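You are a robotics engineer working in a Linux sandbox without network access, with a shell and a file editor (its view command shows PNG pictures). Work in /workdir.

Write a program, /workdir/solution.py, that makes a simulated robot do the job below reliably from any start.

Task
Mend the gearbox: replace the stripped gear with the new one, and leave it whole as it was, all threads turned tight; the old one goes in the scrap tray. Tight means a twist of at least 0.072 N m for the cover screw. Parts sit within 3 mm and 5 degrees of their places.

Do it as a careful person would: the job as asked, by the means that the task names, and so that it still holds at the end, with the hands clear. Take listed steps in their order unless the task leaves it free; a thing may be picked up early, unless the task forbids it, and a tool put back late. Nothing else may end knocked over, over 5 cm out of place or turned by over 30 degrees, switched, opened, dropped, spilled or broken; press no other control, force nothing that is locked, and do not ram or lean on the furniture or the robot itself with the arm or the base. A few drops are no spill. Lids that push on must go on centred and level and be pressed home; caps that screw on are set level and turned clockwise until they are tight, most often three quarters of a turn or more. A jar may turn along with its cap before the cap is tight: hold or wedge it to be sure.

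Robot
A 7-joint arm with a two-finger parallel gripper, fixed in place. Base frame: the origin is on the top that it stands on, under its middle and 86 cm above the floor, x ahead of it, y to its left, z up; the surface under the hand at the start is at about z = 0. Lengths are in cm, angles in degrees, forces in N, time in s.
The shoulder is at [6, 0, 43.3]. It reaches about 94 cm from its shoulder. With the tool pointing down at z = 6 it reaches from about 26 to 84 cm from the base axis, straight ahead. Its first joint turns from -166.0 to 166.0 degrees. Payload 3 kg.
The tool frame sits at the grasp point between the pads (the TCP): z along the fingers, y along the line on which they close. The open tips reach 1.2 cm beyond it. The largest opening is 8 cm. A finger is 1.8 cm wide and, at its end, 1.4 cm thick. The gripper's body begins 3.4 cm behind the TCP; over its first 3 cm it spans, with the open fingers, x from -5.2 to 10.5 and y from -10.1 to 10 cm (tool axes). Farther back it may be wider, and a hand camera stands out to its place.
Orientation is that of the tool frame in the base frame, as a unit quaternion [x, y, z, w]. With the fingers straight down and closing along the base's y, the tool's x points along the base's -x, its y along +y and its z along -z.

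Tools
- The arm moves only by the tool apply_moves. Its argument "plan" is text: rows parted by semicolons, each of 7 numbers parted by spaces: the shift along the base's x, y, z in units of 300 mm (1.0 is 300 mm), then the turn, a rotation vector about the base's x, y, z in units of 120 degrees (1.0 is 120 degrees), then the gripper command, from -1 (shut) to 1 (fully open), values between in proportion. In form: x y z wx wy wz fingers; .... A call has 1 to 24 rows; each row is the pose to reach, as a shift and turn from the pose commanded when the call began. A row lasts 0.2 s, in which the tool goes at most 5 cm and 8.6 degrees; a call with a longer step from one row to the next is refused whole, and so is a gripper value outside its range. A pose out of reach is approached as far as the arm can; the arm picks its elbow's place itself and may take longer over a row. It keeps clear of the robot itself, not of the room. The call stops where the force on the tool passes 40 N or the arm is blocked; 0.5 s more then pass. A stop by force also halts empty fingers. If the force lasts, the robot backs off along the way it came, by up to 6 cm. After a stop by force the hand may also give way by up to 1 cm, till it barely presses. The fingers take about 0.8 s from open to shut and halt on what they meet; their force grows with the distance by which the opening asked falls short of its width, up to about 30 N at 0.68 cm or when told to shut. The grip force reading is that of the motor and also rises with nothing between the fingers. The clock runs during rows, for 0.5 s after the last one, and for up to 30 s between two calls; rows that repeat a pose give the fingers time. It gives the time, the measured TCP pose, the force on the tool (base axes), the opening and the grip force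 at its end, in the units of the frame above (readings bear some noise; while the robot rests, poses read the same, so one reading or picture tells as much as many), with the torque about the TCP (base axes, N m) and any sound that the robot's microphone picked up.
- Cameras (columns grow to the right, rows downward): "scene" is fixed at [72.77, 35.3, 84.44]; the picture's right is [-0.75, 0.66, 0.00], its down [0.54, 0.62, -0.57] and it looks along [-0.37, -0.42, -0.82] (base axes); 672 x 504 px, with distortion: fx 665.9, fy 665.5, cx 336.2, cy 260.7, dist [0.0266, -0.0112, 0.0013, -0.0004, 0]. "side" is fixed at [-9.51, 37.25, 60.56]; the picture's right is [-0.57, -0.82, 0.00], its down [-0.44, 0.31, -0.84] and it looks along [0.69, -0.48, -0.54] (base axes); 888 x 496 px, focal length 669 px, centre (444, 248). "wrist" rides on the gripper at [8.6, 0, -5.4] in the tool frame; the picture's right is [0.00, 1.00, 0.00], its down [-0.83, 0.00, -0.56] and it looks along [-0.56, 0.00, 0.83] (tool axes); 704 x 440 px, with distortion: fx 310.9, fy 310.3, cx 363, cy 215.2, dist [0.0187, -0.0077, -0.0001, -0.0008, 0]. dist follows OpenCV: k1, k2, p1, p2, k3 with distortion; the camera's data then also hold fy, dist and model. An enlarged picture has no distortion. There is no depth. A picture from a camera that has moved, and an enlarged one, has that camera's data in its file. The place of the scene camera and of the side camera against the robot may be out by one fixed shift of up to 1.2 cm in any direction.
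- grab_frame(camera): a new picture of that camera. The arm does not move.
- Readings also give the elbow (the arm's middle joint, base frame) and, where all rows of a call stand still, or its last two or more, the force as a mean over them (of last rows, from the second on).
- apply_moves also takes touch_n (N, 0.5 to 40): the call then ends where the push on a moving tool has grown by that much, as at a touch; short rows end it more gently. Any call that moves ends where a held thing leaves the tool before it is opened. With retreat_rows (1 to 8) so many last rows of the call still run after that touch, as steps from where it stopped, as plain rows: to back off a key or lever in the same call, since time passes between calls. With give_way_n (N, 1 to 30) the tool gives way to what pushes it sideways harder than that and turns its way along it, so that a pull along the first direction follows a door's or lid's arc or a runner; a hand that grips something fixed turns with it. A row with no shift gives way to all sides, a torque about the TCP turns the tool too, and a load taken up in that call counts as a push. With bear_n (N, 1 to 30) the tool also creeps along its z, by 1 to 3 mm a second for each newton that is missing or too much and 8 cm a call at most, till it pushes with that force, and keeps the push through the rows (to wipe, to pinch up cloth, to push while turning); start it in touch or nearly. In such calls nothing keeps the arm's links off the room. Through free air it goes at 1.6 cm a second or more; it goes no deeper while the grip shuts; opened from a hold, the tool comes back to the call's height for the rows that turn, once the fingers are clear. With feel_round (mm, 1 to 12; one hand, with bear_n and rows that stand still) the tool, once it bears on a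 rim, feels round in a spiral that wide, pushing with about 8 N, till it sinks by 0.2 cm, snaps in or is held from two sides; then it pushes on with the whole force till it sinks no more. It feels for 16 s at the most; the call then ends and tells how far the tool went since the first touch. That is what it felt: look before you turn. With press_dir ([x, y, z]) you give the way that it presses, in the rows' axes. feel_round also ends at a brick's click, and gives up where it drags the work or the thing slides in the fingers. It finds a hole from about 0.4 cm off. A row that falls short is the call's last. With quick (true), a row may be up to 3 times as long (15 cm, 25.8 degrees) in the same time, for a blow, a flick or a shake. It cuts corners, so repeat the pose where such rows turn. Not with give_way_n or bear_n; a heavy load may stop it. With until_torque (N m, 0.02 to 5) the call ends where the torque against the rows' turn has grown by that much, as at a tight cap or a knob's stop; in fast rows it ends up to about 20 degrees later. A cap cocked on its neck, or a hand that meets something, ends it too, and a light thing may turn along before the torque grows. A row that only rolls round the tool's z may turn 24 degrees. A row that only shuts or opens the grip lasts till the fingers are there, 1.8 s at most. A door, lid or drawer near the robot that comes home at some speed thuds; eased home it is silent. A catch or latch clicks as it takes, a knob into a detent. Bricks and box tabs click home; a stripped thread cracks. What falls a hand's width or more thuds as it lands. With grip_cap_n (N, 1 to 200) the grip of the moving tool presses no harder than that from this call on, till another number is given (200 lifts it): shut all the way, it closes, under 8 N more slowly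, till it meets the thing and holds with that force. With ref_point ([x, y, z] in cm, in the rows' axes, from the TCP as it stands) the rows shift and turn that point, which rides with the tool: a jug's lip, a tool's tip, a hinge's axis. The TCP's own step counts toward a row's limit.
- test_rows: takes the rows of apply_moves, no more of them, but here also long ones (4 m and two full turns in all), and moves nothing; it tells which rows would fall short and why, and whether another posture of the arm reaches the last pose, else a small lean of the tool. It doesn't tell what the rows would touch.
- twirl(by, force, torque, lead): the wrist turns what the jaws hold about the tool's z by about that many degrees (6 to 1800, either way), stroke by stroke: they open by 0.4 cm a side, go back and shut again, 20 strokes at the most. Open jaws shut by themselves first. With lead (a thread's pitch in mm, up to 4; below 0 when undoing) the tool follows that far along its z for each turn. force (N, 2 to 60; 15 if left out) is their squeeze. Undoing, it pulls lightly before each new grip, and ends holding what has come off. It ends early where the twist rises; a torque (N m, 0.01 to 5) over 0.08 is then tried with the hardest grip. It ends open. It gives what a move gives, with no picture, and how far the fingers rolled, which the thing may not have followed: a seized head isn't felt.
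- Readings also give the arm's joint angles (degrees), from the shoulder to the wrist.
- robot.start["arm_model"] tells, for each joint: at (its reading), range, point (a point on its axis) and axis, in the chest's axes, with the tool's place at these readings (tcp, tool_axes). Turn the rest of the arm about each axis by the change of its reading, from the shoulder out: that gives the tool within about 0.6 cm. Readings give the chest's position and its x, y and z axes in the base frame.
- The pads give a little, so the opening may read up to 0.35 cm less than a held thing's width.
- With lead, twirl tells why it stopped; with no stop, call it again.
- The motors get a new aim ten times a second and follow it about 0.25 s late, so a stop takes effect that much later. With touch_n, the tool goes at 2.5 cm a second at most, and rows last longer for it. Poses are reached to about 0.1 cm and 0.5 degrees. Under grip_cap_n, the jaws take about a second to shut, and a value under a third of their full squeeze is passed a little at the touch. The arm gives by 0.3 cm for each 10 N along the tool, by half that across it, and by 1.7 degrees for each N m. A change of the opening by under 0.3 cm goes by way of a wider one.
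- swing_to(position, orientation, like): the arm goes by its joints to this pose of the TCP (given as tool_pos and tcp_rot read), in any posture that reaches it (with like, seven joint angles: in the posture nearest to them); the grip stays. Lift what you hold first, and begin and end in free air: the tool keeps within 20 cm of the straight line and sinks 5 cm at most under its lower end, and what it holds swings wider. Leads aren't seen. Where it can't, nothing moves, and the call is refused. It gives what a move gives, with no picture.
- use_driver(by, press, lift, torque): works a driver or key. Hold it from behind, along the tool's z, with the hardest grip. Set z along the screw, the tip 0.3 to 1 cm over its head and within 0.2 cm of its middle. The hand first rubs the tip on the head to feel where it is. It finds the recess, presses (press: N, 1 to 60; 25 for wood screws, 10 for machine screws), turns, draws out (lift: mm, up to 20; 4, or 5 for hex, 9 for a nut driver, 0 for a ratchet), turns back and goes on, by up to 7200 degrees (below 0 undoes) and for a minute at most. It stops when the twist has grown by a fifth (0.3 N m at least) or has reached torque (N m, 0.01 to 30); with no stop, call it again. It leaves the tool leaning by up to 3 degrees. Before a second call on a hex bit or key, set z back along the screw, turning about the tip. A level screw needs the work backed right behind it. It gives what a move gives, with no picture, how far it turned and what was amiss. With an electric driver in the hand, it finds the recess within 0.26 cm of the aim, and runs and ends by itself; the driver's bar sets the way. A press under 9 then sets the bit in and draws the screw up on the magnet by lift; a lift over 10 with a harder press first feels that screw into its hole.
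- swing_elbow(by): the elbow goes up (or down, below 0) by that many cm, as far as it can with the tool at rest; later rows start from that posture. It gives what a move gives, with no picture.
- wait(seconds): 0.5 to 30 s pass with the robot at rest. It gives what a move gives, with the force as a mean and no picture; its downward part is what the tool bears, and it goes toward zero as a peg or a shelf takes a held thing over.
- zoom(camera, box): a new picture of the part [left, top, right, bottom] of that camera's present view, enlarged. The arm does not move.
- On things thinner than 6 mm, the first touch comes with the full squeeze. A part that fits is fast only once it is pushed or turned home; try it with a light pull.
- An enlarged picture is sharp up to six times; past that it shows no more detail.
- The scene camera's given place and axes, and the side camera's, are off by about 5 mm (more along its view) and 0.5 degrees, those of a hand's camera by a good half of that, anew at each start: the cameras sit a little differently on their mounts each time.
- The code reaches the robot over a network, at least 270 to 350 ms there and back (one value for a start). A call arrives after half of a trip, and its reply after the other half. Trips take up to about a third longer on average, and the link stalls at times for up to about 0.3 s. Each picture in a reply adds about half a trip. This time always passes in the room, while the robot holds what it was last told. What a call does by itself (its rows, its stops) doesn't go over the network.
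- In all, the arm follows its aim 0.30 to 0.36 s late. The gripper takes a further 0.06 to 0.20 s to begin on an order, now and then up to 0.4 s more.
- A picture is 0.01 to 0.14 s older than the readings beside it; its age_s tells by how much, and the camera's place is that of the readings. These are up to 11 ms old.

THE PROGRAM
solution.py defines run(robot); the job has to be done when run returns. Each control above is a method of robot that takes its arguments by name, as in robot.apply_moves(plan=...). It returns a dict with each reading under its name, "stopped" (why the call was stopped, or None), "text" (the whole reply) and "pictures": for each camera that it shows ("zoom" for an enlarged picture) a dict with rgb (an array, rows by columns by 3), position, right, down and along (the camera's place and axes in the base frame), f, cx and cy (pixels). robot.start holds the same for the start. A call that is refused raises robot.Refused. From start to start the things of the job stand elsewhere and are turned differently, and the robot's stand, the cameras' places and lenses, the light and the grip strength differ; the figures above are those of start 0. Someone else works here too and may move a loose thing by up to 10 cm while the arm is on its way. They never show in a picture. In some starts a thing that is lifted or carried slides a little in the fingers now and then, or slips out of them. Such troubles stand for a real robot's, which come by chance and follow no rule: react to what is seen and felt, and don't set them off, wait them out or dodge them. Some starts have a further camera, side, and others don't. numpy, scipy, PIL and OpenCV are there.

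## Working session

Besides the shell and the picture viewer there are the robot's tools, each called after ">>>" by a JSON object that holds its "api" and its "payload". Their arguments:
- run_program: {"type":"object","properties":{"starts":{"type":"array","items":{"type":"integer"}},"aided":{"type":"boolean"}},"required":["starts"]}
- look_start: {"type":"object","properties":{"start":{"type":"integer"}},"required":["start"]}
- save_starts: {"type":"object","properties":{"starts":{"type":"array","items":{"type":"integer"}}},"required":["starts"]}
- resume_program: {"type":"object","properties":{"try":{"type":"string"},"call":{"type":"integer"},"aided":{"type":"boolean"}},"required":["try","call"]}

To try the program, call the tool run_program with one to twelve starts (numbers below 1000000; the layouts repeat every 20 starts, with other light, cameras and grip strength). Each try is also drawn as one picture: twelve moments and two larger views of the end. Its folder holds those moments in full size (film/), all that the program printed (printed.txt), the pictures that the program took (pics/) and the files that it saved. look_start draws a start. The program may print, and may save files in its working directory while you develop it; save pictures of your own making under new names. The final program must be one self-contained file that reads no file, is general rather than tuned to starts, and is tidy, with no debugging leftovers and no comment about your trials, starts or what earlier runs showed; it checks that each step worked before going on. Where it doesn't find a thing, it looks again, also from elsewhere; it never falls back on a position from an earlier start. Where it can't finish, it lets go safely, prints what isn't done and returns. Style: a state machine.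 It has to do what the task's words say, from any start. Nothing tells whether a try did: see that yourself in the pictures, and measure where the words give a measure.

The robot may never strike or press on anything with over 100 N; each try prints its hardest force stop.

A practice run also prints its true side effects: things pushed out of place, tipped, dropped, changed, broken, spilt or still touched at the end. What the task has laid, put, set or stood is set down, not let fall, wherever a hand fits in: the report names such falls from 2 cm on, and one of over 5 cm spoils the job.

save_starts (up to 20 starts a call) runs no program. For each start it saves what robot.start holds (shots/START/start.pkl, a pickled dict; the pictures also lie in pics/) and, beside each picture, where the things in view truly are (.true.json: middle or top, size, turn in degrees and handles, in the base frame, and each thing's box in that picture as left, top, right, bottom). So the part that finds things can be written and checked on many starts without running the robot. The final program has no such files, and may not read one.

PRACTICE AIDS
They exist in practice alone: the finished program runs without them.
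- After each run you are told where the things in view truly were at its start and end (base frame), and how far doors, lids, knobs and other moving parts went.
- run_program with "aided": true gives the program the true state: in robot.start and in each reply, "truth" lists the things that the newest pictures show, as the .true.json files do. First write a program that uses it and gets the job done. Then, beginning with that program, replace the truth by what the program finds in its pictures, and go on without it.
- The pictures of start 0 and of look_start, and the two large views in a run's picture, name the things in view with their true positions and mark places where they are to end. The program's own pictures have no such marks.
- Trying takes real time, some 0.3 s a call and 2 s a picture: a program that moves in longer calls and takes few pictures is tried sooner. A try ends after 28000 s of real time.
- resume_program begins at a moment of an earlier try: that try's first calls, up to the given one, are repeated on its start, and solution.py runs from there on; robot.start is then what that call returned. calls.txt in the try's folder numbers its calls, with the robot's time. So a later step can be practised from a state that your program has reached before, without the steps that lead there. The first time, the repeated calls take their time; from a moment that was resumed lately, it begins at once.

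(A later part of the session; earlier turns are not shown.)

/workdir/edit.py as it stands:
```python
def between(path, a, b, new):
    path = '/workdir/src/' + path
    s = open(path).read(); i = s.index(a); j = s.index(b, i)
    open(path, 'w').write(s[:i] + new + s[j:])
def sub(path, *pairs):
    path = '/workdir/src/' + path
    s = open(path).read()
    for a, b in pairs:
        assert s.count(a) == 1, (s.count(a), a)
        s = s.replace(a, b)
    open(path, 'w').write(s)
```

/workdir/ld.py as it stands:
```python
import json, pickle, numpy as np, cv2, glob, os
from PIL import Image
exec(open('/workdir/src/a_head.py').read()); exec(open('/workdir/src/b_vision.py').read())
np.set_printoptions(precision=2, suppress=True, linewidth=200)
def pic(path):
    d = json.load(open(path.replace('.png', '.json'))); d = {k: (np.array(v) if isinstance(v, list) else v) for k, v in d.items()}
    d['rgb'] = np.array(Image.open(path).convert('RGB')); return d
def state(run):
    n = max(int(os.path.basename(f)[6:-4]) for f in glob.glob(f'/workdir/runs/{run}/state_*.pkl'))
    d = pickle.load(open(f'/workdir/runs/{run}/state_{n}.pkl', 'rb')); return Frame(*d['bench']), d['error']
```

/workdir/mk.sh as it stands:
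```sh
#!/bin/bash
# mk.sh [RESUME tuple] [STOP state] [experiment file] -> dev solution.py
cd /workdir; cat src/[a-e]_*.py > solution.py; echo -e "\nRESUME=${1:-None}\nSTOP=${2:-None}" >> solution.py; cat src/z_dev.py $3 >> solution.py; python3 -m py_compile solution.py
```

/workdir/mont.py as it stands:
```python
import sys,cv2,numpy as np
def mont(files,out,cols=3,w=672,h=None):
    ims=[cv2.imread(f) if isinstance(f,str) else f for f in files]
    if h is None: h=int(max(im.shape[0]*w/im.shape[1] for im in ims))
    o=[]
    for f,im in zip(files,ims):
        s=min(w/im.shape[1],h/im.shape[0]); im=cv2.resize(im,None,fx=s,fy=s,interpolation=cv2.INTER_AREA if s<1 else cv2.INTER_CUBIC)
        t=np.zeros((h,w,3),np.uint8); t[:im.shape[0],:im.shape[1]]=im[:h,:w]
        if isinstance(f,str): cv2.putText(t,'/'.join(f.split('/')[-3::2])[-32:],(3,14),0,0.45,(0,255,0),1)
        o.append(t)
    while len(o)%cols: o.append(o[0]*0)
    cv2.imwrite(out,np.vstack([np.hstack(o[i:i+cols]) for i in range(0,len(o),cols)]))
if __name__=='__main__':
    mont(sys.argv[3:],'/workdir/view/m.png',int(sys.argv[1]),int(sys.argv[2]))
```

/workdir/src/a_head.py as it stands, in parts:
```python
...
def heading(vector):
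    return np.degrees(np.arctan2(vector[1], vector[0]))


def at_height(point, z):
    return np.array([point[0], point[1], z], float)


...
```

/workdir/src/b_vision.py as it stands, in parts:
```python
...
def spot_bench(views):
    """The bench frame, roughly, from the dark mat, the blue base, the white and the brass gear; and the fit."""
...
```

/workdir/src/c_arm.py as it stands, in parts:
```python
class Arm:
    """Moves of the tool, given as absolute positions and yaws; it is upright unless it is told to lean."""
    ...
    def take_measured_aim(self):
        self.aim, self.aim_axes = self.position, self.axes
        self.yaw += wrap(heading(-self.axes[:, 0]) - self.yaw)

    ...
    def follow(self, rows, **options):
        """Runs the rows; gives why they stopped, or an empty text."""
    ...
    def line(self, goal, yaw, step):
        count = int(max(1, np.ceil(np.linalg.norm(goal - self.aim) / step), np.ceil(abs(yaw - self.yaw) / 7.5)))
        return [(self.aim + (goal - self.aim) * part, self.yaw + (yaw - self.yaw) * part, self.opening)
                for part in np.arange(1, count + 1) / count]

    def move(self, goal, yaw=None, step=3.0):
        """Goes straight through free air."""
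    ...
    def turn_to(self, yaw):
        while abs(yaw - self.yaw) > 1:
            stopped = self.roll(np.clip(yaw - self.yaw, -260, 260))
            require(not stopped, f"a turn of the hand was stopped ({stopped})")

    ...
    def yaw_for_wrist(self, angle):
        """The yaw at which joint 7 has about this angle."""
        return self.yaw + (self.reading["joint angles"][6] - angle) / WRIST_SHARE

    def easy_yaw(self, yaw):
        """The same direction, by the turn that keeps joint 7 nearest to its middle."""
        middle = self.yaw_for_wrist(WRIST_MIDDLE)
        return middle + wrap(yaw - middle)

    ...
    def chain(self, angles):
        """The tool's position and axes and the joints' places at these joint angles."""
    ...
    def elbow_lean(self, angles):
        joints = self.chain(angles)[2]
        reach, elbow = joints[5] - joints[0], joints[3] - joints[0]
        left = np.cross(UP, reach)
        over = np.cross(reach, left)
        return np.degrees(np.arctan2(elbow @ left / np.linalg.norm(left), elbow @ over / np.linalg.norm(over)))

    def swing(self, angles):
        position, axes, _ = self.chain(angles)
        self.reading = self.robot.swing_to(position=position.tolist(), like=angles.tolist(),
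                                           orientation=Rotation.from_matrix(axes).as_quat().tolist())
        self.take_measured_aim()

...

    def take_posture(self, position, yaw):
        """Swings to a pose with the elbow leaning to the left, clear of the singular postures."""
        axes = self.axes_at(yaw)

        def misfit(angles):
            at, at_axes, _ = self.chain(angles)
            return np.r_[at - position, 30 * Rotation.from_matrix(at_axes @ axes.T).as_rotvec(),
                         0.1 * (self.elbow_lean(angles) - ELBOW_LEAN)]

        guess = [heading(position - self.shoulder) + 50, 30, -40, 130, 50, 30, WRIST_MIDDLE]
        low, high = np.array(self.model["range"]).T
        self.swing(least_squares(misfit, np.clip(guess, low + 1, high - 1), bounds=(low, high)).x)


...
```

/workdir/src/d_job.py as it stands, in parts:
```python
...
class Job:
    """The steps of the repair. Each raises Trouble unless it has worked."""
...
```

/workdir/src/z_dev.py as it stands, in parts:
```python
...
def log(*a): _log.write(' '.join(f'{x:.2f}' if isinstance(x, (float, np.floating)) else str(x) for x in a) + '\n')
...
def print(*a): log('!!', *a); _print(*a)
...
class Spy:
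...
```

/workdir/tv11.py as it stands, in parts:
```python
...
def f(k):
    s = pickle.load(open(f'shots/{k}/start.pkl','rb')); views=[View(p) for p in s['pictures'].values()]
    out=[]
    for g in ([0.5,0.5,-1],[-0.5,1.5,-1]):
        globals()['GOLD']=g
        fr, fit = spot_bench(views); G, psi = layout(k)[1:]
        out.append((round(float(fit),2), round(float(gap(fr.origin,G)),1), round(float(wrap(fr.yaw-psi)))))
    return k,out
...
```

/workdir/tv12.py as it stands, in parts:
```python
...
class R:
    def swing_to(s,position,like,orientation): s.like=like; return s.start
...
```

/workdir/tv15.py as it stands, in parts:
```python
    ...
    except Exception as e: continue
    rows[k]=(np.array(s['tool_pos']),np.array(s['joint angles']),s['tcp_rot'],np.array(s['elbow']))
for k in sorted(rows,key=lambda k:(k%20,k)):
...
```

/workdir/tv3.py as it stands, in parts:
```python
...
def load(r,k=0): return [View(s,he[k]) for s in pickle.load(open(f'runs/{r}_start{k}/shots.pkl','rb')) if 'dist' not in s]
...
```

```bash
cd /workdir && cat > xd.py <<'EOF'

def run(robot):
    spy = Spy(robot); job = Job(spy); spy.job = job; arm = job.arm
    def show(tag): log(tag, np.round(arm.reading['joint angles']), 'lean', round(arm.elbow_lean(arm.reading['joint angles'])), np.round(arm.reading['elbow']), arm.reading['text'][:0])
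    def tr(tag, f):
        try: f()
        except (Trouble, robot.Refused) as e: log('FAIL', tag, e)
        show(tag)
    def elbow(by):
        arm.reading = spy.swing_elbow(by=by); arm.take_measured_aim(); log(arm.reading['text'].replace('\n', ' | ')[-200:])
    show('start')
    rough, fit = spot_bench(job.views.values())
    tr('elbow', lambda: elbow(30))
    tr('roll', lambda: arm.turn_to(arm.yaw_for_wrist(0)))
    tr('elbow', lambda: elbow(30))
    tr('ready', lambda: arm.swing(np.array([heading(rough(10, 0) - arm.shoulder), -20, 0, 150, 0, 50, 0.])))
    tr('move', lambda: arm.move(rough(10, 0, 32), arm.easy_yaw(rough.yaw)))
    tr('posture', lambda: arm.take_posture(rough(10, 0, 24), rough.yaw))
EOF
./mk.sh None None xd.py
```

```text
(no output)
```

>>> {"api": "run_program", "payload": {"starts": [1018,2087,2090,2049,2055]}}

```text
start 1018: the program ran to its end; ended at 14 s after 6 calls; force stops 0; side effects: none; picture: runs/041_start1018/film.png
truly, at the start (base frame, cm): black gear middle [4.9, 58.7, 6.4], turned -90.0 degrees; new gear middle [0.4, 74.9, 1.5], turned -90.0 degrees; brass output gear middle [4.9, 52.8, 8.4], turned -90.0 degrees; gearbox cover middle [4.9, 55.9, 8.9], turned -90.0 degrees; cover screw middle [4.9, 63.2, 8.2], turned -90.0 degrees; cover screw middle [4.9, 48.6, 8.2], turned -90.0 degrees; stripped gear middle [4.9, 55.9, 6.7], turned -90.0 degrees; scrap tray top [10.4, 36.7, 0.4], turned -76.0 degrees
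truly, at the end (base frame, cm): black gear middle [4.9, 58.7, 6.4], turned -90.0 degrees; new gear middle [0.4, 74.9, 1.5], turned -90.0 degrees; brass output gear middle [4.9, 52.8, 8.4], turned -90.0 degrees; gearbox cover middle [4.9, 55.9, 8.9], turned -90.0 degrees; cover screw middle [4.9, 63.2, 8.2], turned -90.0 degrees; cover screw middle [4.9, 48.6, 8.2], turned -90.0 degrees; stripped gear middle [4.9, 55.9, 6.7], turned -90.0 degrees; scrap tray top [10.4, 36.7, 0.4], turned -76.0 degrees; cross screwdriver middle [-1.1, 29.5, 1.5], turned -99.0 degrees

start 2087: the program ran to its end; ended at 19 s after 6 calls; force stops 0; side effects: none; picture: runs/041_start2087/film.png
truly, at the start (base frame, cm): black gear middle [4.9, 58.7, 6.4], turned -90.0 degrees; new gear middle [0.4, 74.9, 1.5], turned -90.0 degrees; brass output gear middle [4.9, 52.8, 8.4], turned -90.0 degrees; gearbox cover middle [4.9, 55.9, 8.9], turned -90.0 degrees; cover screw middle [4.9, 63.2, 8.2], turned -90.0 degrees; cover screw middle [4.9, 48.6, 8.2], turned -90.0 degrees; stripped gear middle [4.9, 55.9, 6.7], turned -90.0 degrees; scrap tray top [8.0, 32.1, 0.4], turned -90.0 degrees; cross screwdriver middle [-6.9, 34.7, 1.5], turned -113.0 degrees
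truly, at the end (base frame, cm): black gear middle [4.9, 58.7, 6.4], turned -90.0 degrees; new gear middle [0.4, 74.9, 1.5], turned -90.0 degrees; brass output gear middle [4.9, 52.8, 8.4], turned -90.0 degrees; gearbox cover middle [4.9, 55.9, 8.9], turned -90.0 degrees; cover screw middle [4.9, 63.2, 8.2], turned -90.0 degrees; cover screw middle [4.9, 48.6, 8.2], turned -90.0 degrees; stripped gear middle [4.9, 55.9, 6.7], turned -90.0 degrees; scrap tray top [8.0, 32.1, 0.4], turned -90.0 degrees; leaflet middle [28.7, 51.9, 13.3], turned -92.0 degrees; cross screwdriver middle [-6.9, 34.7, 1.5], turned -113.0 degrees; scrap tray middle [8.0, 32.1, 1.3], turned -90.0 degrees

start 2090: the program ran to its end; ended at 22 s after 6 calls; force stops 0; side effects: none; picture: runs/041_start2090/film.png
truly, at the start (base frame, cm): black gear middle [4.9, 58.7, 6.4], turned -90.0 degrees; new gear middle [0.4, 74.9, 1.5], turned -90.0 degrees; brass output gear middle [4.9, 52.8, 8.4], turned -90.0 degrees; gearbox cover middle [4.9, 55.9, 8.9], turned -90.0 degrees; cover screw middle [4.9, 63.2, 8.2], turned -90.0 degrees; cover screw middle [4.9, 48.6, 8.2], turned -90.0 degrees; stripped gear middle [4.9, 55.9, 6.7], turned -90.0 degrees; scrap tray top [9.7, 30.3, 0.4], turned -59.0 degrees; cross screwdriver middle [-7.0, 30.0, 1.5], turned -66.0 degrees
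truly, at the end (base frame, cm): black gear middle [4.9, 58.7, 6.4], turned -90.0 degrees; new gear middle [0.4, 74.9, 1.5], turned -90.0 degrees; brass output gear middle [4.9, 52.8, 8.4], turned -90.0 degrees; gearbox cover middle [4.9, 55.9, 8.9], turned -90.0 degrees; cover screw middle [4.9, 63.2, 8.2], turned -90.0 degrees; cover screw middle [4.9, 48.6, 8.2], turned -90.0 degrees; stripped gear middle [4.9, 55.9, 6.7], turned -90.0 degrees; scrap tray top [9.7, 30.3, 0.4], turned -59.0 degrees; leaflet middle [36.4, 52.0, 13.3], turned -104.0 degrees; scrap tray middle [9.7, 30.3, 1.3], turned -59.0 degrees; cross screwdriver middle [-7.0, 30.0, 1.5], turned -66.0 degrees

start 2049: the program ran to its end; ended at 15 s after 6 calls; force stops 0; side effects: none; picture: runs/041_start2049/film.png
truly, at the start (base frame, cm): black gear middle [4.9, 58.7, 6.4], turned -90.0 degrees; new gear middle [0.4, 74.9, 1.5], turned -90.0 degrees; brass output gear middle [4.9, 52.8, 8.4], turned -90.0 degrees; gearbox cover middle [4.9, 55.9, 8.9], turned -90.0 degrees; cover screw middle [4.9, 63.2, 8.2], turned -90.0 degrees; cover screw middle [4.9, 48.6, 8.2], turned -90.0 degrees; stripped gear middle [4.9, 55.9, 6.7], turned -90.0 degrees; scrap tray top [9.5, 36.4, 0.4], turned -72.0 degrees; cross screwdriver middle [-10.4, 42.1, 1.5], turned -87.0 degrees
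truly, at the end (base frame, cm): black gear middle [4.9, 58.7, 6.4], turned -90.0 degrees; new gear middle [0.4, 74.9, 1.5], turned -90.0 degrees; brass output gear middle [4.9, 52.8, 8.4], turned -90.0 degrees; gearbox cover middle [4.9, 55.9, 8.9], turned -90.0 degrees; cover screw middle [4.9, 63.2, 8.2], turned -90.0 degrees; cover screw middle [4.9, 48.6, 8.2], turned -90.0 degrees; stripped gear middle [4.9, 55.9, 6.7], turned -90.0 degrees; scrap tray top [9.5, 36.4, 0.4], turned -72.0 degrees; cross screwdriver middle [-10.4, 42.1, 1.5], turned -87.0 degrees; scrap tray middle [9.5, 36.4, 1.3], turned -72.0 degrees; leaflet middle [29.0, 61.6, 13.3], turned -95.0 degrees

start 2055: the program ran to its end; ended at 18 s after 6 calls; force stops 0; side effects: none; picture: runs/041_start2055/film.png
truly, at the start (base frame, cm): black gear middle [4.9, 58.7, 6.4], turned -90.0 degrees; new gear middle [0.4, 74.9, 1.5], turned -90.0 degrees; brass output gear middle [4.9, 52.8, 8.4], turned -90.0 degrees; gearbox cover middle [4.9, 55.9, 8.9], turned -90.0 degrees; cover screw middle [4.9, 63.2, 8.2], turned -90.0 degrees; cover screw middle [4.9, 48.6, 8.2], turned -90.0 degrees; stripped gear middle [4.9, 55.9, 6.7], turned -90.0 degrees; scrap tray top [11.3, 34.5, 0.4], turned -100.0 degrees; black tool tray middle [32.5, 11.6, 3.0], turned -90.0 degrees; orange desoldering pump middle [33.5, 6.6, 1.5], turned -82.0 degrees; scrap tray middle [11.3, 34.5, 1.3], turned -100.0 degrees; grey banana plug middle [24.6, -5.2, 0.4], turned -90.0 degrees; cross screwdriver middle [-2.3, 28.1, 1.5], turned -89.0 degrees; leaflet middle [31.3, 57.8, 13.3], turned -99.0 degrees
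truly, at the end (base frame, cm): black gear middle [4.9, 58.7, 6.4], turned -90.0 degrees; new gear middle [0.4, 74.9, 1.5], turned -90.0 degrees; brass output gear middle [4.9, 52.8, 8.4], turned -90.0 degrees; gearbox cover middle [4.9, 55.9, 8.9], turned -90.0 degrees; cover screw middle [4.9, 63.2, 8.2], turned -90.0 degrees; cover screw middle [4.9, 48.6, 8.2], turned -90.0 degrees; stripped gear middle [4.9, 55.9, 6.7], turned -90.0 degrees; scrap tray top [11.3, 34.5, 0.4], turned -100.0 degrees; leaflet middle [31.3, 57.8, 13.3], turned -99.0 degrees; scrap tray middle [11.3, 34.5, 1.3], turned -100.0 degrees; cross screwdriver middle [-2.3, 28.1, 1.5], turned -89.0 degrees
```

```bash
cd /workdir && for s in 1018 2087 2090 2049 2055; do echo "--- $s"; grep -v "^  [0-9]" runs/041_start$s/log.txt | cut -c1-250; done
```

```text
--- 1018
start [ 17. -42.  97. 109.  45.  71.  98.] lean 44 [-17.   1.  66.] 
0, 98.4] | elbow: [-17.41, 1.37, 66.04] | out of reach, approached as far as the arm can: row 1 | chest position: [0.01, -0.01, 43.31] | chest axes: [[1.0, 0.0, 0.0], [0.0, 1.0, 0.0], [0.0, 0.0, 1.0]]
elbow [ 17. -42.  97. 109.  45.  71.  98.] lean 44 [-17.   1.  66.] 
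roll [ 16. -42.  98. 109.  44.  71. -17.] lean 44 [-17.   2.  66.] 
0, -17.1] | elbow: [-17.24, 2.03, 66.4] | out of reach, approached as far as the arm can: row 1 | chest position: [0.01, -0.01, 43.31] | chest axes: [[1.0, 0.0, 0.0], [0.0, 1.0, 0.0], [0.0, 0.0, 1.0]]
elbow [ 16. -42.  98. 109.  44.  71. -17.] lean 44 [-17.   2.  66.] 
FAIL ready it found no way there; nothing moved
ready [ 16. -42.  98. 109.  44.  71. -17.] lean 44 [-17.   2.  66.] 
FAIL move a move was stopped (out of reach)
move [ -6. -81.  80. 108.  78.  96. -35.] lean 87 [-24.  11.  50.] 
FAIL posture it found no way there; nothing moved
posture [ -6. -81.  80. 108.  78.  96. -35.] lean 87 [-24.  11.  50.] 
--- 2087
start [  63.   51.   80.  113.  -55.   68. -195.] lean -51 [10. 26. 62.] 
1, -207.3] | elbow: [4.47, 20.15, 68.66] | out of reach, approached as far as the arm can: row 1 | chest position: [0.01, 0.01, 43.29] | chest axes: [[1.0, 0.0, 0.0], [0.0, 1.0, 0.0], [0.0, 0.0, 1.0]]
elbow [  72.   30.   63.  115.  -33.   55. -207.] lean -27 [ 4. 20. 69.] 
roll [106.  16.  26. 117.  -9.  49.  21.] lean -7 [-2. 14. 72.] 
.0, 21.0] | elbow: [-1.88, 14.33, 71.74] | out of reach, approached as far as the arm can: row 1 | chest position: [0.01, 0.01, 43.29] | chest axes: [[1.0, 0.0, 0.0], [0.0, 1.0, 0.0], [0.0, 0.0, 1.0]]
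elbow [106.  16.  26. 117.  -9.  49.  21.] lean -7 [-2. 14. 72.] 
ready [ 89. -20.   3. 150.   1.  50.  -1.] lean 1 [ 5. -3. 76.] 
move [ 89.  26.   3. 100.  -1.  55.  -1.] lean -1 [ 6. 21. 68.] 
posture [124.  39. -37. 100.  30.  51. -19.] lean 22 [-4. 24. 63.] 
--- 2090
start [  37.   57.  103.  137.  -58.   74. -187.] lean -59 [21. 22. 62.] 
1, -188.0] | elbow: [21.15, 21.04, 63.41] | out of reach, approached as far as the arm can: row 1 | chest position: [0.01, 0.0, 43.29] | chest axes: [[1.0, 0.0, 0.0], [0.0, 1.0, 0.0], [0.0, 0.0, 1.0]]
elbow [  36.   54.  103.  137.  -56.   72. -188.] lean -56 [21. 21. 63.] 
roll [ 36.  52. 103. 137. -55.  71.  33.] lean -54 [21. 20. 64.] 
 70.6, 32.5] | elbow: [20.8, 20.3, 64.43] | out of reach, approached as far as the arm can: row 1 | chest position: [0.01, 0.0, 43.29] | chest axes: [[1.0, 0.0, 0.0], [0.0, 1.0, 0.0], [0.0, 0.0, 1.0]]
elbow [ 36.  52. 103. 137. -55.  71.  32.] lean -54 [21. 20. 64.] 
ready [ 88. -20.   3. 150.   1.  50.  -1.] lean 1 [ 6. -3. 76.] 
move [89. 27.  3. 97. -2. 56.  2.] lean -1 [ 6. 22. 68.] 
posture [122.  40. -36.  99.  29.  51. -16.] lean 22 [-3. 24. 64.] 
--- 2049
start [ 36. -38.  91. 127.  45.  61. 102.] lean 40 [-15.  -5.  68.] 
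106.0] | elbow: [-12.74, -3.48, 69.72] | out of reach, approached as far as the arm can: row 1 | chest position: [-0.01, -0.01, 43.33] | chest axes: [[1.0, 0.0, 0.0], [0.0, 1.0, 0.0], [0.0, 0.0, 1.0]]
elbow [ 36. -32.  93. 127.  39.  58. 106.] lean 34 [-13.  -3.  70.] 
roll [ 36. -32.  93. 127.  39.  58. -19.] lean 33 [-13.  -3.  70.] 
 -18.8] | elbow: [-12.8, -3.33, 69.73] | out of reach, approached as far as the arm can: row 1 | chest position: [-0.01, -0.01, 43.33] | chest axes: [[1.0, 0.0, 0.0], [0.0, 1.0, 0.0], [0.0, 0.0, 1.0]]
elbow [ 36. -32.  93. 127.  39.  58. -19.] lean 34 [-13.  -3.  70.] 
FAIL ready it found no way there; nothing moved
ready [ 36. -32.  93. 127.  39.  58. -19.] lean 34 [-13.  -3.  70.] 
FAIL move a move was stopped (out of reach)
move [ -6. -84.  81. 114.  81.  96. -43.] lean 89 [-24.  12.  48.] 
FAIL posture it found no way there; nothing moved
posture [ -6. -84.  81. 114.  81.  96. -43.] lean 89 [-24.  12.  48.] 
--- 2055
start [  7. -52.  47. 169.  42.  60.  16.] lean 39 [-16.   4.  67.] 
.8, 42.5] | elbow: [-5.07, -8.06, 73.01] | out of reach, approached as far as the arm can: row 1 | chest position: [-0.0, -0.01, 43.3] | chest axes: [[1.0, 0.0, 0.0], [0.0, 1.0, 0.0], [0.0, 0.0, 1.0]]
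elbow [ 41. -39.   7. 171.   6.  48.  42.] lean 5 [-5. -8. 73.] 
roll [ 50. -39.  -4. 171.  -4.  48.  -1.] lean -3 [ -2. -11.  73.] 
.7, -0.5] | elbow: [-2.2, -10.78, 72.95] | out of reach, approached as far as the arm can: row 1 | chest position: [-0.0, -0.01, 43.3] | chest axes: [[1.0, 0.0, 0.0], [0.0, 1.0, 0.0], [0.0, 0.0, 1.0]]
elbow [ 50. -39.  -4. 171.  -4.  48.  -0.] lean -3 [ -2. -11.  73.] 
ready [ 89. -20.   3. 150.   1.  50.  -1.] lean 1 [ 6. -3. 76.] 
move [ 89.  26.   2. 100.  -2.  55.   2.] lean -1 [ 6. 21. 68.] 
posture [124.  39. -37. 100.  29.  50. -16.] lean 22 [-4. 24. 64.] 
```

```bash
cd /workdir && python3 mont.py 2 700 shots/2049/pics/000_scene.png shots/2049/pics/000_side.png shots/2087/pics/000_scene.png shots/2087/pics/000_side.png; for s in 2049 2087; do cat shots/$s/pics/000_scene.json | tr -d ' \n' | cut -c1-300; echo; cat shots/$s/pics/000_side.json | tr -d ' \n'| cut -c1-300; echo; done
```

```text
{"position":[-27.42,98.13,85.3],"right":[-0.7989,-0.6015,0.0],"down":[-0.4784,0.6354,-0.6061],"along":[0.3646,-0.4842,-0.7954],"f":689.1,"cx":336.2,"cy":260.7,"fy":688.7,"dist":[0.0266,-0.0112,0.0013,-0.0004,0],"model":"radial","age_s":0.053}

{"position":[-36.98,15.81,85.59],"right":[0.6223,-0.7828,0.0],"down":[-0.5979,-0.4753,-0.6455],"along":[0.5053,0.4017,-0.7637],"f":681.4,"cx":444.0,"cy":248.0,"age_s":0.045}

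{"position":[-35.72,105.07,73.88],"right":[-0.8283,-0.5603,0.0],"down":[-0.3807,0.5628,-0.7337],"along":[0.4111,-0.6077,-0.6795],"f":686.1,"cx":336.2,"cy":260.7,"fy":685.7,"dist":[0.0266,-0.0112,0.0013,-0.0004,0],"model":"radial","age_s":0.113}

{"position":[35.96,104.81,64.05],"right":[-0.8197,0.5727,0.0],"down":[0.3518,0.5036,-0.7891],"along":[-0.4519,-0.6468,-0.6143],"f":625.2,"cx":444.0,"cy":248.0,"age_s":0.123}
```

View /workdir/view/m.png

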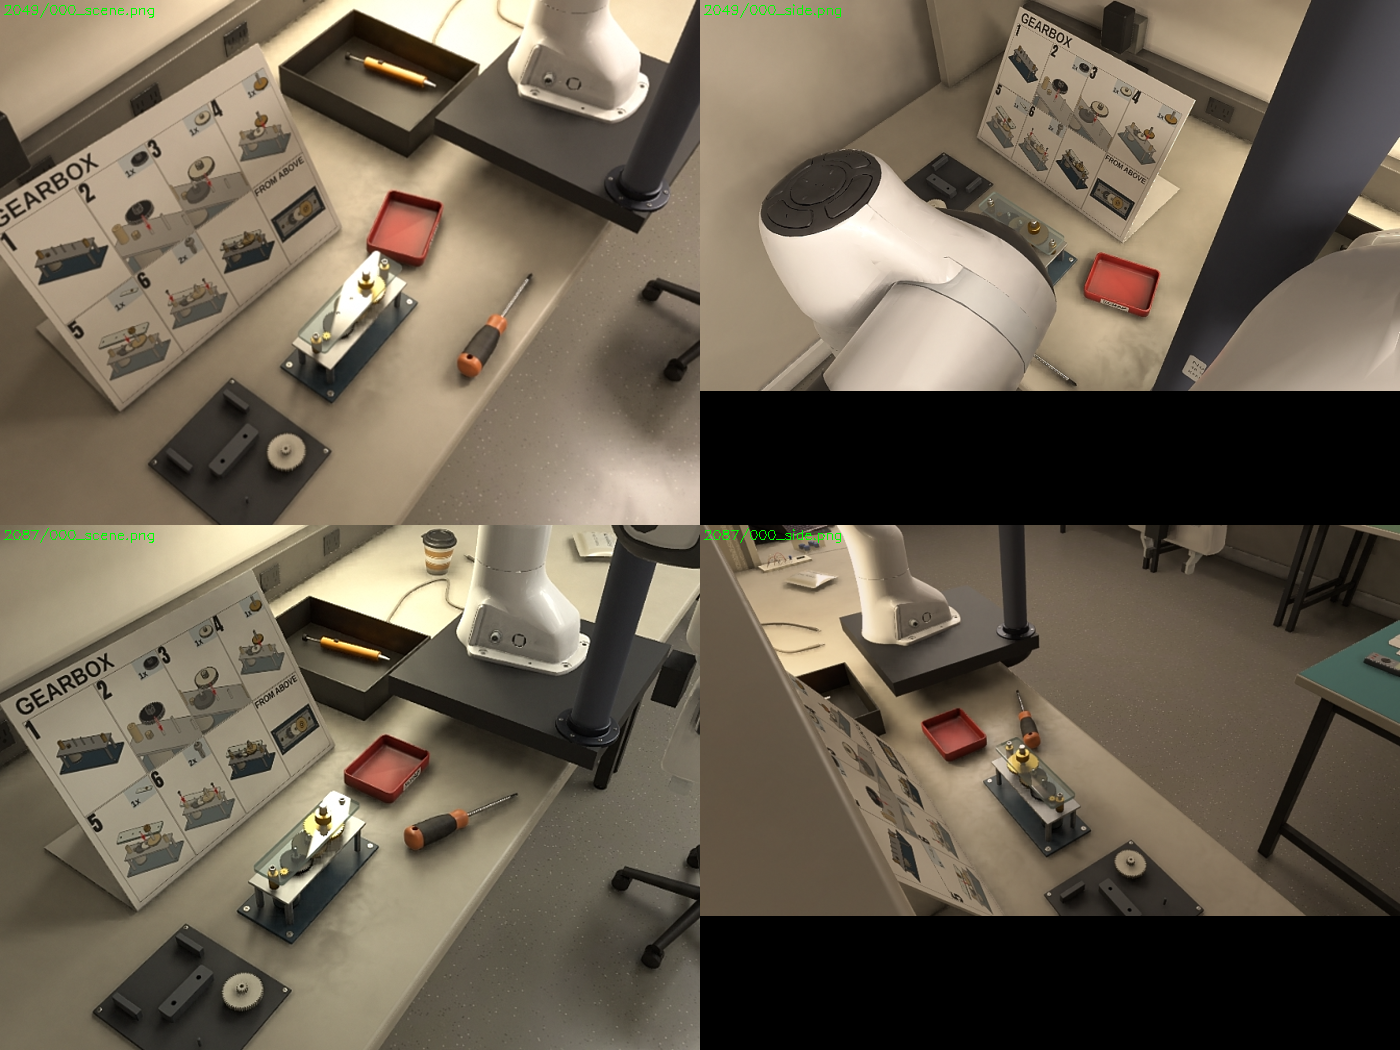

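```bash
cd /workdir && cat > tv16.py <<'EOF'
from ld import *
exec(open('/workdir/src/c_arm.py').read())
def ray(path,px,z):
    p=pic(path); d=p['along']+p['right']*(px[0]-p['cx'])/p['f']+p['down']*(px[1]-p['cy'])/p['f']
    return p['position']+d*(z-p['position'][2])/d[2]
print(ray('shots/2049/pics/000_scene.png',np.array([637,190])*672/700,11), ray('shots/2087/pics/000_scene.png',np.array([587,727-525])*672/700,11), ray('shots/2087/pics/000_side.png',np.array([316,631-525])*888/700,11))
POST=np.array([-16,18.])
class R: pass
def clear(a,q):
    tcp,ax,J=a.chain(q); pts=[J[1],J[2],J[3],J[4],J[6],tcp]
    P=np.vstack([np.linspace(p,r,12) for p,r in zip(pts,pts[1:])])
    return np.hypot(*(P[:,:2]-POST).T).min(), tcp, P
for k in (1018,435,2049,2095,2057,2030,2090,2087):
    f=(glob.glob(f'shots/{k}/start.pkl')+glob.glob(f'runs/*start{k}/start.pkl'))[0]
    r=R(); r.start=pickle.load(open(f,'rb')); a=Arm(r); q0=np.array(r.start['joint angles'])
    via=[q0,[q0[0],-60,q0[2],65,0,40,0],[q0[0],-60,0,65,0,40,0],[90,-30,0,65,0,40,0],[90,-25,0,110,0,45,0],[90,-20,0,150,0,50,0]]
    print(k,q0.round(0),round(clear(a,q0)[0],1))
    for p,q in zip(via,via[1:]):
        C=[clear(a,np.add(p,np.subtract(q,p)*t)) for t in np.linspace(0,1,21)]
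        pts=np.array([c[1] for c in C]); d=pts[-1]-pts[0]; t=np.clip((pts-pts[0])@d/(d@d+1e-6),0,1); dev=np.linalg.norm(pts-pts[0]-t[:,None]*d,axis=1).max()
        print('   clear %.1f dev %.1f sink %.1f'%(min(c[0] for c in C),dev,min(pts[0,2],pts[-1,2])-pts[:,2].min()),pts[-1].round(0),'maxx',max(c[2][:,0].max() for c in C).round(0))
EOF
python3 tv16.py
```

```text
[-17.22  16.65  11.  ] [-17.76  17.37  11.  ] [-15.76  17.21  11.  ]
1018 [ 17. -42.  97. 109.  45.  71.  98.] 6.4
   clear 6.4 dev 7.7 sink 0.0 [-64.  43.  66.] maxx 6.0
   clear 6.3 dev 20.9 sink 0.0 [-13.  -6. 126.] maxx 6.0
   clear 22.0 dev 13.5 sink 0.0 [  6.  24. 125.] maxx 10.0
   clear 22.0 dev 6.0 sink 0.0 [ 6. 53. 80.] maxx 6.0
   clear 22.0 dev 4.8 sink 0.0 [ 6. 40. 37.] maxx 6.0
435 [  9. -49. 103. 114.  54.  65.  88.] 5.9
   clear 5.9 dev 7.0 sink 0.0 [-60.  51.  61.] maxx 6.0
   clear 2.7 dev 23.3 sink 0.0 [-13.  -3. 126.] maxx 6.0
   clear 21.1 dev 14.6 sink 0.0 [  6.  24. 125.] maxx 11.0
   clear 22.0 dev 6.0 sink 0.0 [ 6. 53. 80.] maxx 6.0
   clear 22.0 dev 4.8 sink 0.0 [ 6. 41. 37.] maxx 6.0
2049 [ 36. -38.  91. 127.  45.  61. 102.] 7.4
   clear 7.4 dev 11.5 sink 0.0 [-72.  19.  71.] maxx 6.0
   clear 15.5 dev 18.6 sink 0.0 [-10. -12. 126.] maxx 6.0
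   clear 22.0 dev 10.4 sink 0.0 [  6.  24. 125.] maxx 9.0
   clear 22.0 dev 6.0 sink 0.0 [ 6. 53. 80.] maxx 6.0
   clear 22.0 dev 4.8 sink 0.0 [ 6. 40. 37.] maxx 6.0
2095 [ 14. -47. 102. 112.  51.  66.  95.] 7.4
   clear 7.4 dev 7.1 sink 0.0 [-64.  45.  61.] maxx 6.0
   clear 4.7 dev 23.0 sink 0.0 [-13.  -5. 126.] maxx 6.0
   clear 22.0 dev 13.9 sink 0.0 [  6.  24. 125.] maxx 10.0
   clear 22.0 dev 6.0 sink 0.0 [ 6. 53. 80.] maxx 6.0
   clear 22.0 dev 4.8 sink 0.0 [ 6. 40. 37.] maxx 6.0
2057 [ 20. -46.  98. 109.  49.  71. 102.] 9.4
   clear 9.4 dev 7.3 sink 0.0 [-67.  38.  65.] maxx 6.0
   clear 8.0 dev 21.5 sink 0.0 [-12.  -7. 126.] maxx 6.0
   clear 22.0 dev 12.9 sink 0.0 [  6.  24. 125.] maxx 10.0
   clear 22.0 dev 6.0 sink 0.0 [ 6. 53. 80.] maxx 6.0
   clear 22.0 dev 4.8 sink 0.0 [ 6. 40. 37.] maxx 6.0
2030 [ 45. -46.  66. 139.  44.  70.  85.] 1.2
   clear 1.1 dev 16.9 sink 0.0 [-61.  13.  94.] maxx 6.0
   clear 19.9 dev 10.0 sink 0.0 [ -8. -14. 126.] maxx 6.0
   clear 22.0 dev 8.9 sink 0.0 [  6.  24. 125.] maxx 9.0
   clear 22.0 dev 6.0 sink 0.0 [ 6. 53. 80.] maxx 6.0
   clear 22.0 dev 4.8 sink 0.0 [ 6. 40. 37.] maxx 6.0
2090 [  37.   57.  103.  137.  -58.   74. -187.] 14.7
   clear 1.5 dev 26.1 sink 0.0 [-76.  14.  61.] maxx 27.0
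   clear 16.0 dev 23.3 sink 0.0 [-10. -12. 126.] maxx 6.0
   clear 22.0 dev 10.2 sink 0.0 [  6.  24. 125.] maxx 9.0
   clear 22.0 dev 6.0 sink 0.0 [ 6. 53. 80.] maxx 6.0
   clear 22.0 dev 4.8 sink 0.0 [ 6. 40. 37.] maxx 6.0
2087 [  63.   51.   80.  113.  -55.   68. -195.] 18.7
   clear 1.1 dev 31.3 sink 0.0 [-69. -12.  82.] maxx 17.0
   clear 28.2 dev 14.5 sink 0.0 [ -3. -17. 126.] maxx 6.0
   clear 22.0 dev 5.9 sink 0.0 [  6.  24. 125.] maxx 8.0
   clear 22.0 dev 6.0 sink 0.0 [ 6. 53. 80.] maxx 6.0
   clear 22.0 dev 4.8 sink 0.0 [ 6. 40. 37.] maxx 6.0
```

```bash
cd /workdir && python3 mont.py 3 560 shots/2030/pics/000_scene.png shots/2030/pics/000_side.png shots/2030/pics/000_wrist.png shots/2095/pics/000_scene.png shots/2095/pics/000_side.png shots/2095/pics/000_wrist.png; for s in 2030 2095; do cat shots/$s/pics/000_scene.json | tr -d ' \n' | cut -c1-200; echo; cat shots/$s/pics/000_side.json | tr -d ' \n'| cut -c1-200; echo; done
```

```text
{"position":[-15.93,101.31,76.3],"right":[-0.9039,-0.4277,0.0],"down":[-0.3269,0.691,-0.6447],"along":[0.2757,-0.5828,-0.7644],"f":582.3,"cx":336.2,"cy":260.7,"fy":582.0,"dist":[0.0266,-0.0112,0.0013,

{"position":[44.16,89.68,76.44],"right":[-0.6282,0.778,0.0],"down":[0.5254,0.4242,-0.7375],"along":[-0.5738,-0.4633,-0.6753],"f":646.2,"cx":444.0,"cy":248.0,"age_s":0.053}

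{"position":[-22.26,97.39,85.85],"right":[-0.8354,-0.5496,0.0],"down":[-0.4459,0.6778,-0.5847],"along":[0.3213,-0.4884,-0.8113],"f":666.4,"cx":336.2,"cy":260.7,"fy":666.0,"dist":[0.0266,-0.0112,0.0013

{"position":[-36.64,17.83,85.93],"right":[0.6072,-0.7945,0.0],"down":[-0.6081,-0.4647,-0.6436],"along":[0.5114,0.3908,-0.7653],"f":681.4,"cx":444.0,"cy":248.0,"age_s":0.103}
```

View /workdir/view/m.png

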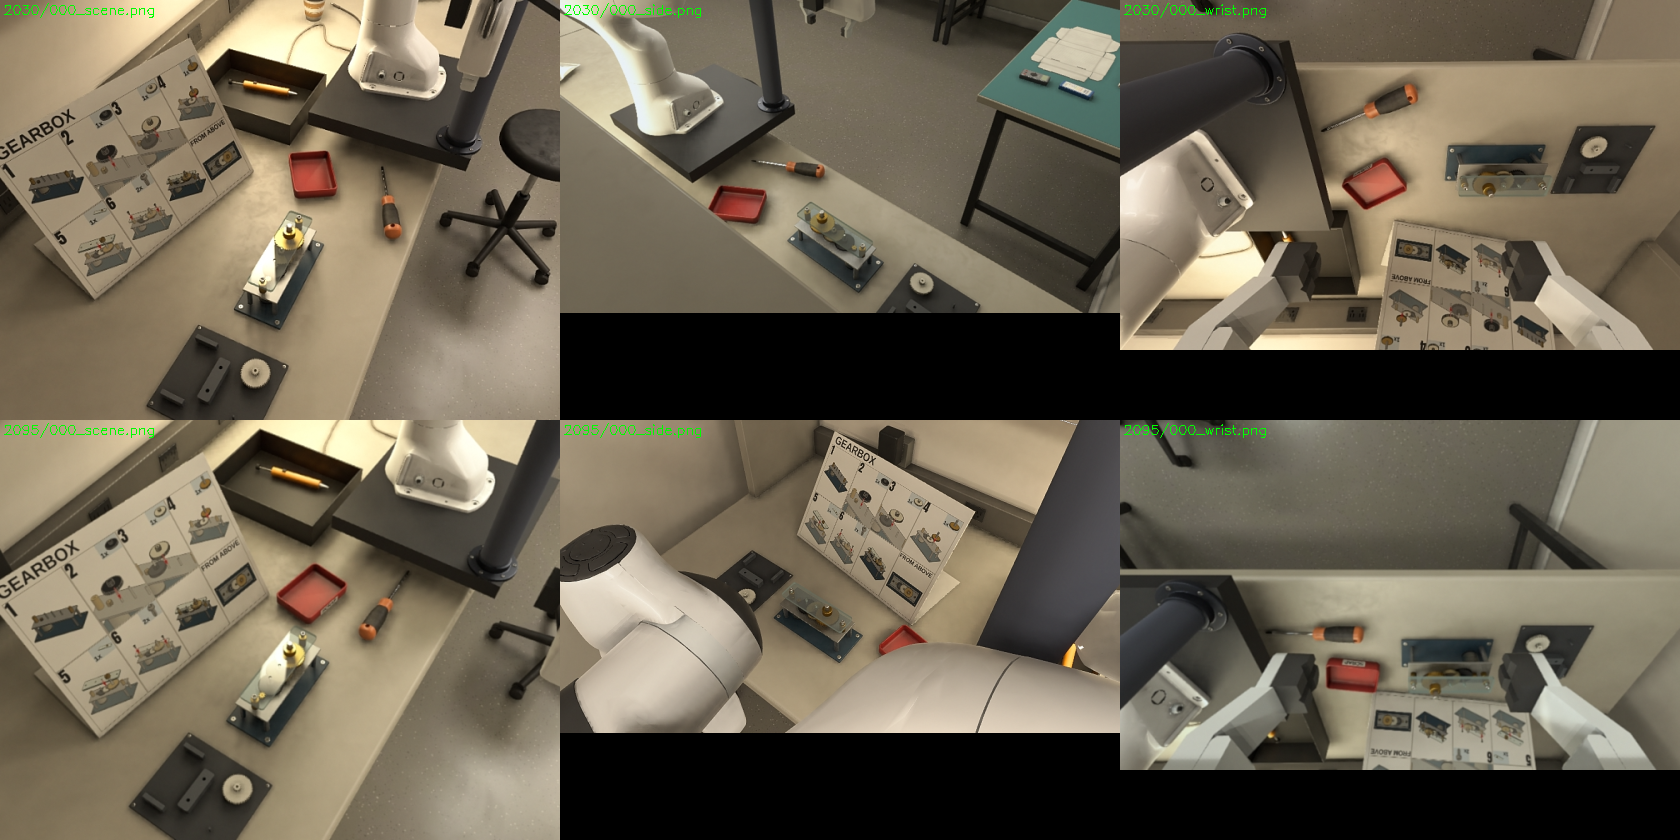

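```bash
cd /workdir && python3 - <<'EOF'
from edit import *
between('c_arm.py','    def swing(self, angles):','    def take_posture', '''    def swing(self, *angles):
        position, axes, _ = self.chain(angles)
        self.reading = self.robot.swing_to(position=position.tolist(), like=[float(angle) for angle in angles],
                                           orientation=Rotation.from_matrix(axes).as_quat().tolist())
        self.take_measured_aim()

    def reach_over(self, direction):
        """Stretches the arm back and over its shoulder, which frees it from behind the post on its stand."""
        bearing, _, twist = self.reading["joint angles"][:3]
        for angles in ((bearing, -70, twist, 60), (bearing, -70, twist / 2, 60), (bearing, -70, 0, 60),
                       (direction, -35, 0, 60), (direction, -25, 0, 105)):
            self.swing(*angles, 0, 45, 0)

    def face(self, direction, wrist_angle=0):
        """Draws the hand in, high and upright, with the elbow up and the arm pointing in this direction."""
        if self.height < 24:
            self.follow(self.line(at_height(self.aim, 24), self.yaw, 2.0))
        ready = direction, -20, 0, 150, 0, 50, wrist_angle
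        try:
            self.swing(*ready)
        except self.robot.Refused:
            self.reach_over(direction)
            self.swing(*ready)

''')
sub('c_arm.py',('self.swing(least_squares(','self.swing(*least_squares('))
EOF
cat > xd.py <<'EOF'

def run(robot):
    spy = Spy(robot); job = Job(spy); spy.job = job; arm = job.arm
    def show(tag): log(tag, np.round(arm.reading['joint angles']), 'lean', round(arm.elbow_lean(arm.reading['joint angles'])), np.round(arm.reading['elbow']), arm.reading['text'][:0])
    def tr(tag, f):
        try: f()
        except (Trouble, robot.Refused) as e: log('FAIL', tag, e)
        show(tag)
    show('start')
    rough, fit = spot_bench(job.views.values())
    tr('face', lambda: arm.face(heading(rough(10, 0) - arm.shoulder)))
    tr('move', lambda: arm.move(rough(10, 0, 32), arm.easy_yaw(rough.yaw)))
    tr('posture', lambda: arm.take_posture(rough(10, 0, 24), rough.yaw))
EOF
./mk.sh None None xd.py
```

```text
(no output)
```

>>> {"api": "run_program", "payload": {"starts": [435,2049,2030,2057,2087,2090]}}

```text
start 435: the program ran to its end; ended at 28 s after 9 calls; force stops 0; side effects: none; picture: runs/042_start435/film.png
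truly, at the start (base frame, cm): black gear middle [4.9, 58.7, 6.4], turned -90.0 degrees; new gear middle [0.4, 74.9, 1.5], turned -90.0 degrees; brass output gear middle [4.9, 52.8, 8.4], turned -90.0 degrees; gearbox cover middle [4.9, 55.9, 8.9], turned -90.0 degrees; cover screw middle [4.9, 63.2, 8.2], turned -90.0 degrees; cover screw middle [4.9, 48.6, 8.2], turned -90.0 degrees; stripped gear middle [4.9, 55.9, 6.7], turned -90.0 degrees; scrap tray top [11.3, 34.5, 0.4], turned -100.0 degrees; cross screwdriver middle [-2.3, 28.1, 1.5], turned -89.0 degrees
truly, at the end (base frame, cm): black gear middle [4.9, 58.7, 6.4], turned -90.0 degrees; new gear middle [0.4, 74.9, 1.5], turned -90.0 degrees; brass output gear middle [4.9, 52.8, 8.4], turned -90.0 degrees; gearbox cover middle [4.9, 55.9, 8.9], turned -90.0 degrees; cover screw middle [4.9, 63.2, 8.2], turned -90.0 degrees; cover screw middle [4.9, 48.6, 8.2], turned -90.0 degrees; stripped gear middle [4.9, 55.9, 6.7], turned -90.0 degrees; scrap tray top [11.3, 34.5, 0.4], turned -100.0 degrees; leaflet middle [31.3, 57.8, 13.3], turned -99.0 degrees; scrap tray middle [11.3, 34.5, 1.3], turned -100.0 degrees; cross screwdriver middle [-2.3, 28.1, 1.5], turned -89.0 degrees

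start 2049: the program ran to its end; ended at 29 s after 9 calls; force stops 0; side effects: none; picture: runs/042_start2049/film.png
truly, at the start (base frame, cm): black gear middle [4.9, 58.7, 6.4], turned -90.0 degrees; new gear middle [0.4, 74.9, 1.5], turned -90.0 degrees; brass output gear middle [4.9, 52.8, 8.4], turned -90.0 degrees; gearbox cover middle [4.9, 55.9, 8.9], turned -90.0 degrees; cover screw middle [4.9, 63.2, 8.2], turned -90.0 degrees; cover screw middle [4.9, 48.6, 8.2], turned -90.0 degrees; stripped gear middle [4.9, 55.9, 6.7], turned -90.0 degrees; scrap tray top [9.5, 36.4, 0.4], turned -72.0 degrees; cross screwdriver middle [-10.4, 42.1, 1.5], turned -87.0 degrees
truly, at the end (base frame, cm): black gear middle [4.9, 58.7, 6.4], turned -90.0 degrees; new gear middle [0.4, 74.9, 1.5], turned -90.0 degrees; brass output gear middle [4.9, 52.8, 8.4], turned -90.0 degrees; gearbox cover middle [4.9, 55.9, 8.9], turned -90.0 degrees; cover screw middle [4.9, 63.2, 8.2], turned -90.0 degrees; cover screw middle [4.9, 48.6, 8.2], turned -90.0 degrees; stripped gear middle [4.9, 55.9, 6.7], turned -90.0 degrees; scrap tray top [9.5, 36.4, 0.4], turned -72.0 degrees; leaflet middle [29.0, 61.6, 13.3], turned -95.0 degrees; cross screwdriver middle [-10.4, 42.1, 1.5], turned -87.0 degrees; scrap tray middle [9.5, 36.4, 1.3], turned -72.0 degrees

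start 2030: the program ran to its end; ended at 27 s after 9 calls; force stops 0; side effects: none; picture: runs/042_start2030/film.png
truly, at the start (base frame, cm): black gear middle [4.9, 58.7, 6.4], turned -90.0 degrees; new gear middle [0.4, 74.9, 1.5], turned -90.0 degrees; brass output gear middle [4.9, 52.8, 8.4], turned -90.0 degrees; gearbox cover middle [4.9, 55.9, 8.9], turned -90.0 degrees; cover screw middle [4.9, 63.2, 8.2], turned -90.0 degrees; cover screw middle [4.9, 48.6, 8.2], turned -90.0 degrees; stripped gear middle [4.9, 55.9, 6.7], turned -90.0 degrees; scrap tray top [9.7, 30.3, 0.4], turned -59.0 degrees; cross screwdriver middle [-7.0, 30.0, 1.5], turned -66.0 degrees
truly, at the end (base frame, cm): black gear middle [4.9, 58.7, 6.4], turned -90.0 degrees; new gear middle [0.4, 74.9, 1.5], turned -90.0 degrees; brass output gear middle [4.9, 52.8, 8.4], turned -90.0 degrees; gearbox cover middle [4.9, 55.9, 8.9], turned -90.0 degrees; cover screw middle [4.9, 63.2, 8.2], turned -90.0 degrees; cover screw middle [4.9, 48.6, 8.2], turned -90.0 degrees; stripped gear middle [4.9, 55.9, 6.7], turned -90.0 degrees; scrap tray top [9.7, 30.3, 0.4], turned -59.0 degrees; leaflet middle [36.4, 52.0, 13.3], turned -104.0 degrees; scrap tray middle [9.7, 30.3, 1.3], turned -59.0 degrees; cross screwdriver middle [-7.0, 30.0, 1.5], turned -66.0 degrees

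start 2057: the program ran to its end; ended at 28 s after 9 calls; force stops 0; side effects: none; picture: runs/042_start2057/film.png
truly, at the start (base frame, cm): black gear middle [4.9, 58.7, 6.4], turned -90.0 degrees; new gear middle [0.4, 74.9, 1.5], turned -90.0 degrees; brass output gear middle [4.9, 52.8, 8.4], turned -90.0 degrees; gearbox cover middle [4.9, 55.9, 8.9], turned -90.0 degrees; cover screw middle [4.9, 63.2, 8.2], turned -90.0 degrees; cover screw middle [4.9, 48.6, 8.2], turned -90.0 degrees; stripped gear middle [4.9, 55.9, 6.7], turned -90.0 degrees; scrap tray top [8.1, 31.8, 0.4], turned -86.0 degrees
truly, at the end (base frame, cm): black gear middle [4.9, 58.7, 6.4], turned -90.0 degrees; new gear middle [0.4, 74.9, 1.5], turned -90.0 degrees; brass output gear middle [4.9, 52.8, 8.4], turned -90.0 degrees; gearbox cover middle [4.9, 55.9, 8.9], turned -90.0 degrees; cover screw middle [4.9, 63.2, 8.2], turned -90.0 degrees; cover screw middle [4.9, 48.6, 8.2], turned -90.0 degrees; stripped gear middle [4.9, 55.9, 6.7], turned -90.0 degrees; scrap tray top [8.1, 31.8, 0.4], turned -86.0 degrees; leaflet middle [30.7, 59.2, 13.3], turned -85.0 degrees; cross screwdriver middle [-2.6, 31.4, 1.5], turned -81.0 degrees; scrap tray middle [8.1, 31.8, 1.3], turned -86.0 degrees

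start 2087: the program ran to its end; ended at 17 s after 3 calls; force stops 0; side effects: none; picture: runs/042_start2087/film.png
truly, at the start (base frame, cm): black gear middle [4.9, 58.7, 6.4], turned -90.0 degrees; new gear middle [0.4, 74.9, 1.5], turned -90.0 degrees; brass output gear middle [4.9, 52.8, 8.4], turned -90.0 degrees; gearbox cover middle [4.9, 55.9, 8.9], turned -90.0 degrees; cover screw middle [4.9, 63.2, 8.2], turned -90.0 degrees; cover screw middle [4.9, 48.6, 8.2], turned -90.0 degrees; stripped gear middle [4.9, 55.9, 6.7], turned -90.0 degrees; scrap tray top [8.0, 32.1, 0.4], turned -90.0 degrees; cross screwdriver middle [-6.9, 34.7, 1.5], turned -113.0 degrees
truly, at the end (base frame, cm): black gear middle [4.9, 58.7, 6.4], turned -90.0 degrees; new gear middle [0.4, 74.9, 1.5], turned -90.0 degrees; brass output gear middle [4.9, 52.8, 8.4], turned -90.0 degrees; gearbox cover middle [4.9, 55.9, 8.9], turned -90.0 degrees; cover screw middle [4.9, 63.2, 8.2], turned -90.0 degrees; cover screw middle [4.9, 48.6, 8.2], turned -90.0 degrees; stripped gear middle [4.9, 55.9, 6.7], turned -90.0 degrees; scrap tray top [8.0, 32.1, 0.4], turned -90.0 degrees; leaflet middle [28.7, 51.9, 13.3], turned -92.0 degrees; cross screwdriver middle [-6.9, 34.7, 1.5], turned -113.0 degrees; scrap tray middle [8.0, 32.1, 1.3], turned -90.0 degrees

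start 2090: the program ran to its end; ended at 16 s after 3 calls; force stops 0; side effects: none; picture: runs/042_start2090/film.png
truly, at the start (base frame, cm): black gear middle [4.9, 58.7, 6.4], turned -90.0 degrees; new gear middle [0.4, 74.9, 1.5], turned -90.0 degrees; brass output gear middle [4.9, 52.8, 8.4], turned -90.0 degrees; gearbox cover middle [4.9, 55.9, 8.9], turned -90.0 degrees; cover screw middle [4.9, 63.2, 8.2], turned -90.0 degrees; cover screw middle [4.9, 48.6, 8.2], turned -90.0 degrees; stripped gear middle [4.9, 55.9, 6.7], turned -90.0 degrees; scrap tray top [9.7, 30.3, 0.4], turned -59.0 degrees; cross screwdriver middle [-7.0, 30.0, 1.5], turned -66.0 degrees
truly, at the end (base frame, cm): black gear middle [4.9, 58.7, 6.4], turned -90.0 degrees; new gear middle [0.4, 74.9, 1.5], turned -90.0 degrees; brass output gear middle [4.9, 52.8, 8.4], turned -90.0 degrees; gearbox cover middle [4.9, 55.9, 8.9], turned -90.0 degrees; cover screw middle [4.9, 63.2, 8.2], turned -90.0 degrees; cover screw middle [4.9, 48.6, 8.2], turned -90.0 degrees; stripped gear middle [4.9, 55.9, 6.7], turned -90.0 degrees; scrap tray top [9.7, 30.3, 0.4], turned -59.0 degrees; leaflet middle [36.4, 52.0, 13.3], turned -104.0 degrees; scrap tray middle [9.7, 30.3, 1.3], turned -59.0 degrees; cross screwdriver middle [-7.0, 30.0, 1.5], turned -66.0 degrees
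```

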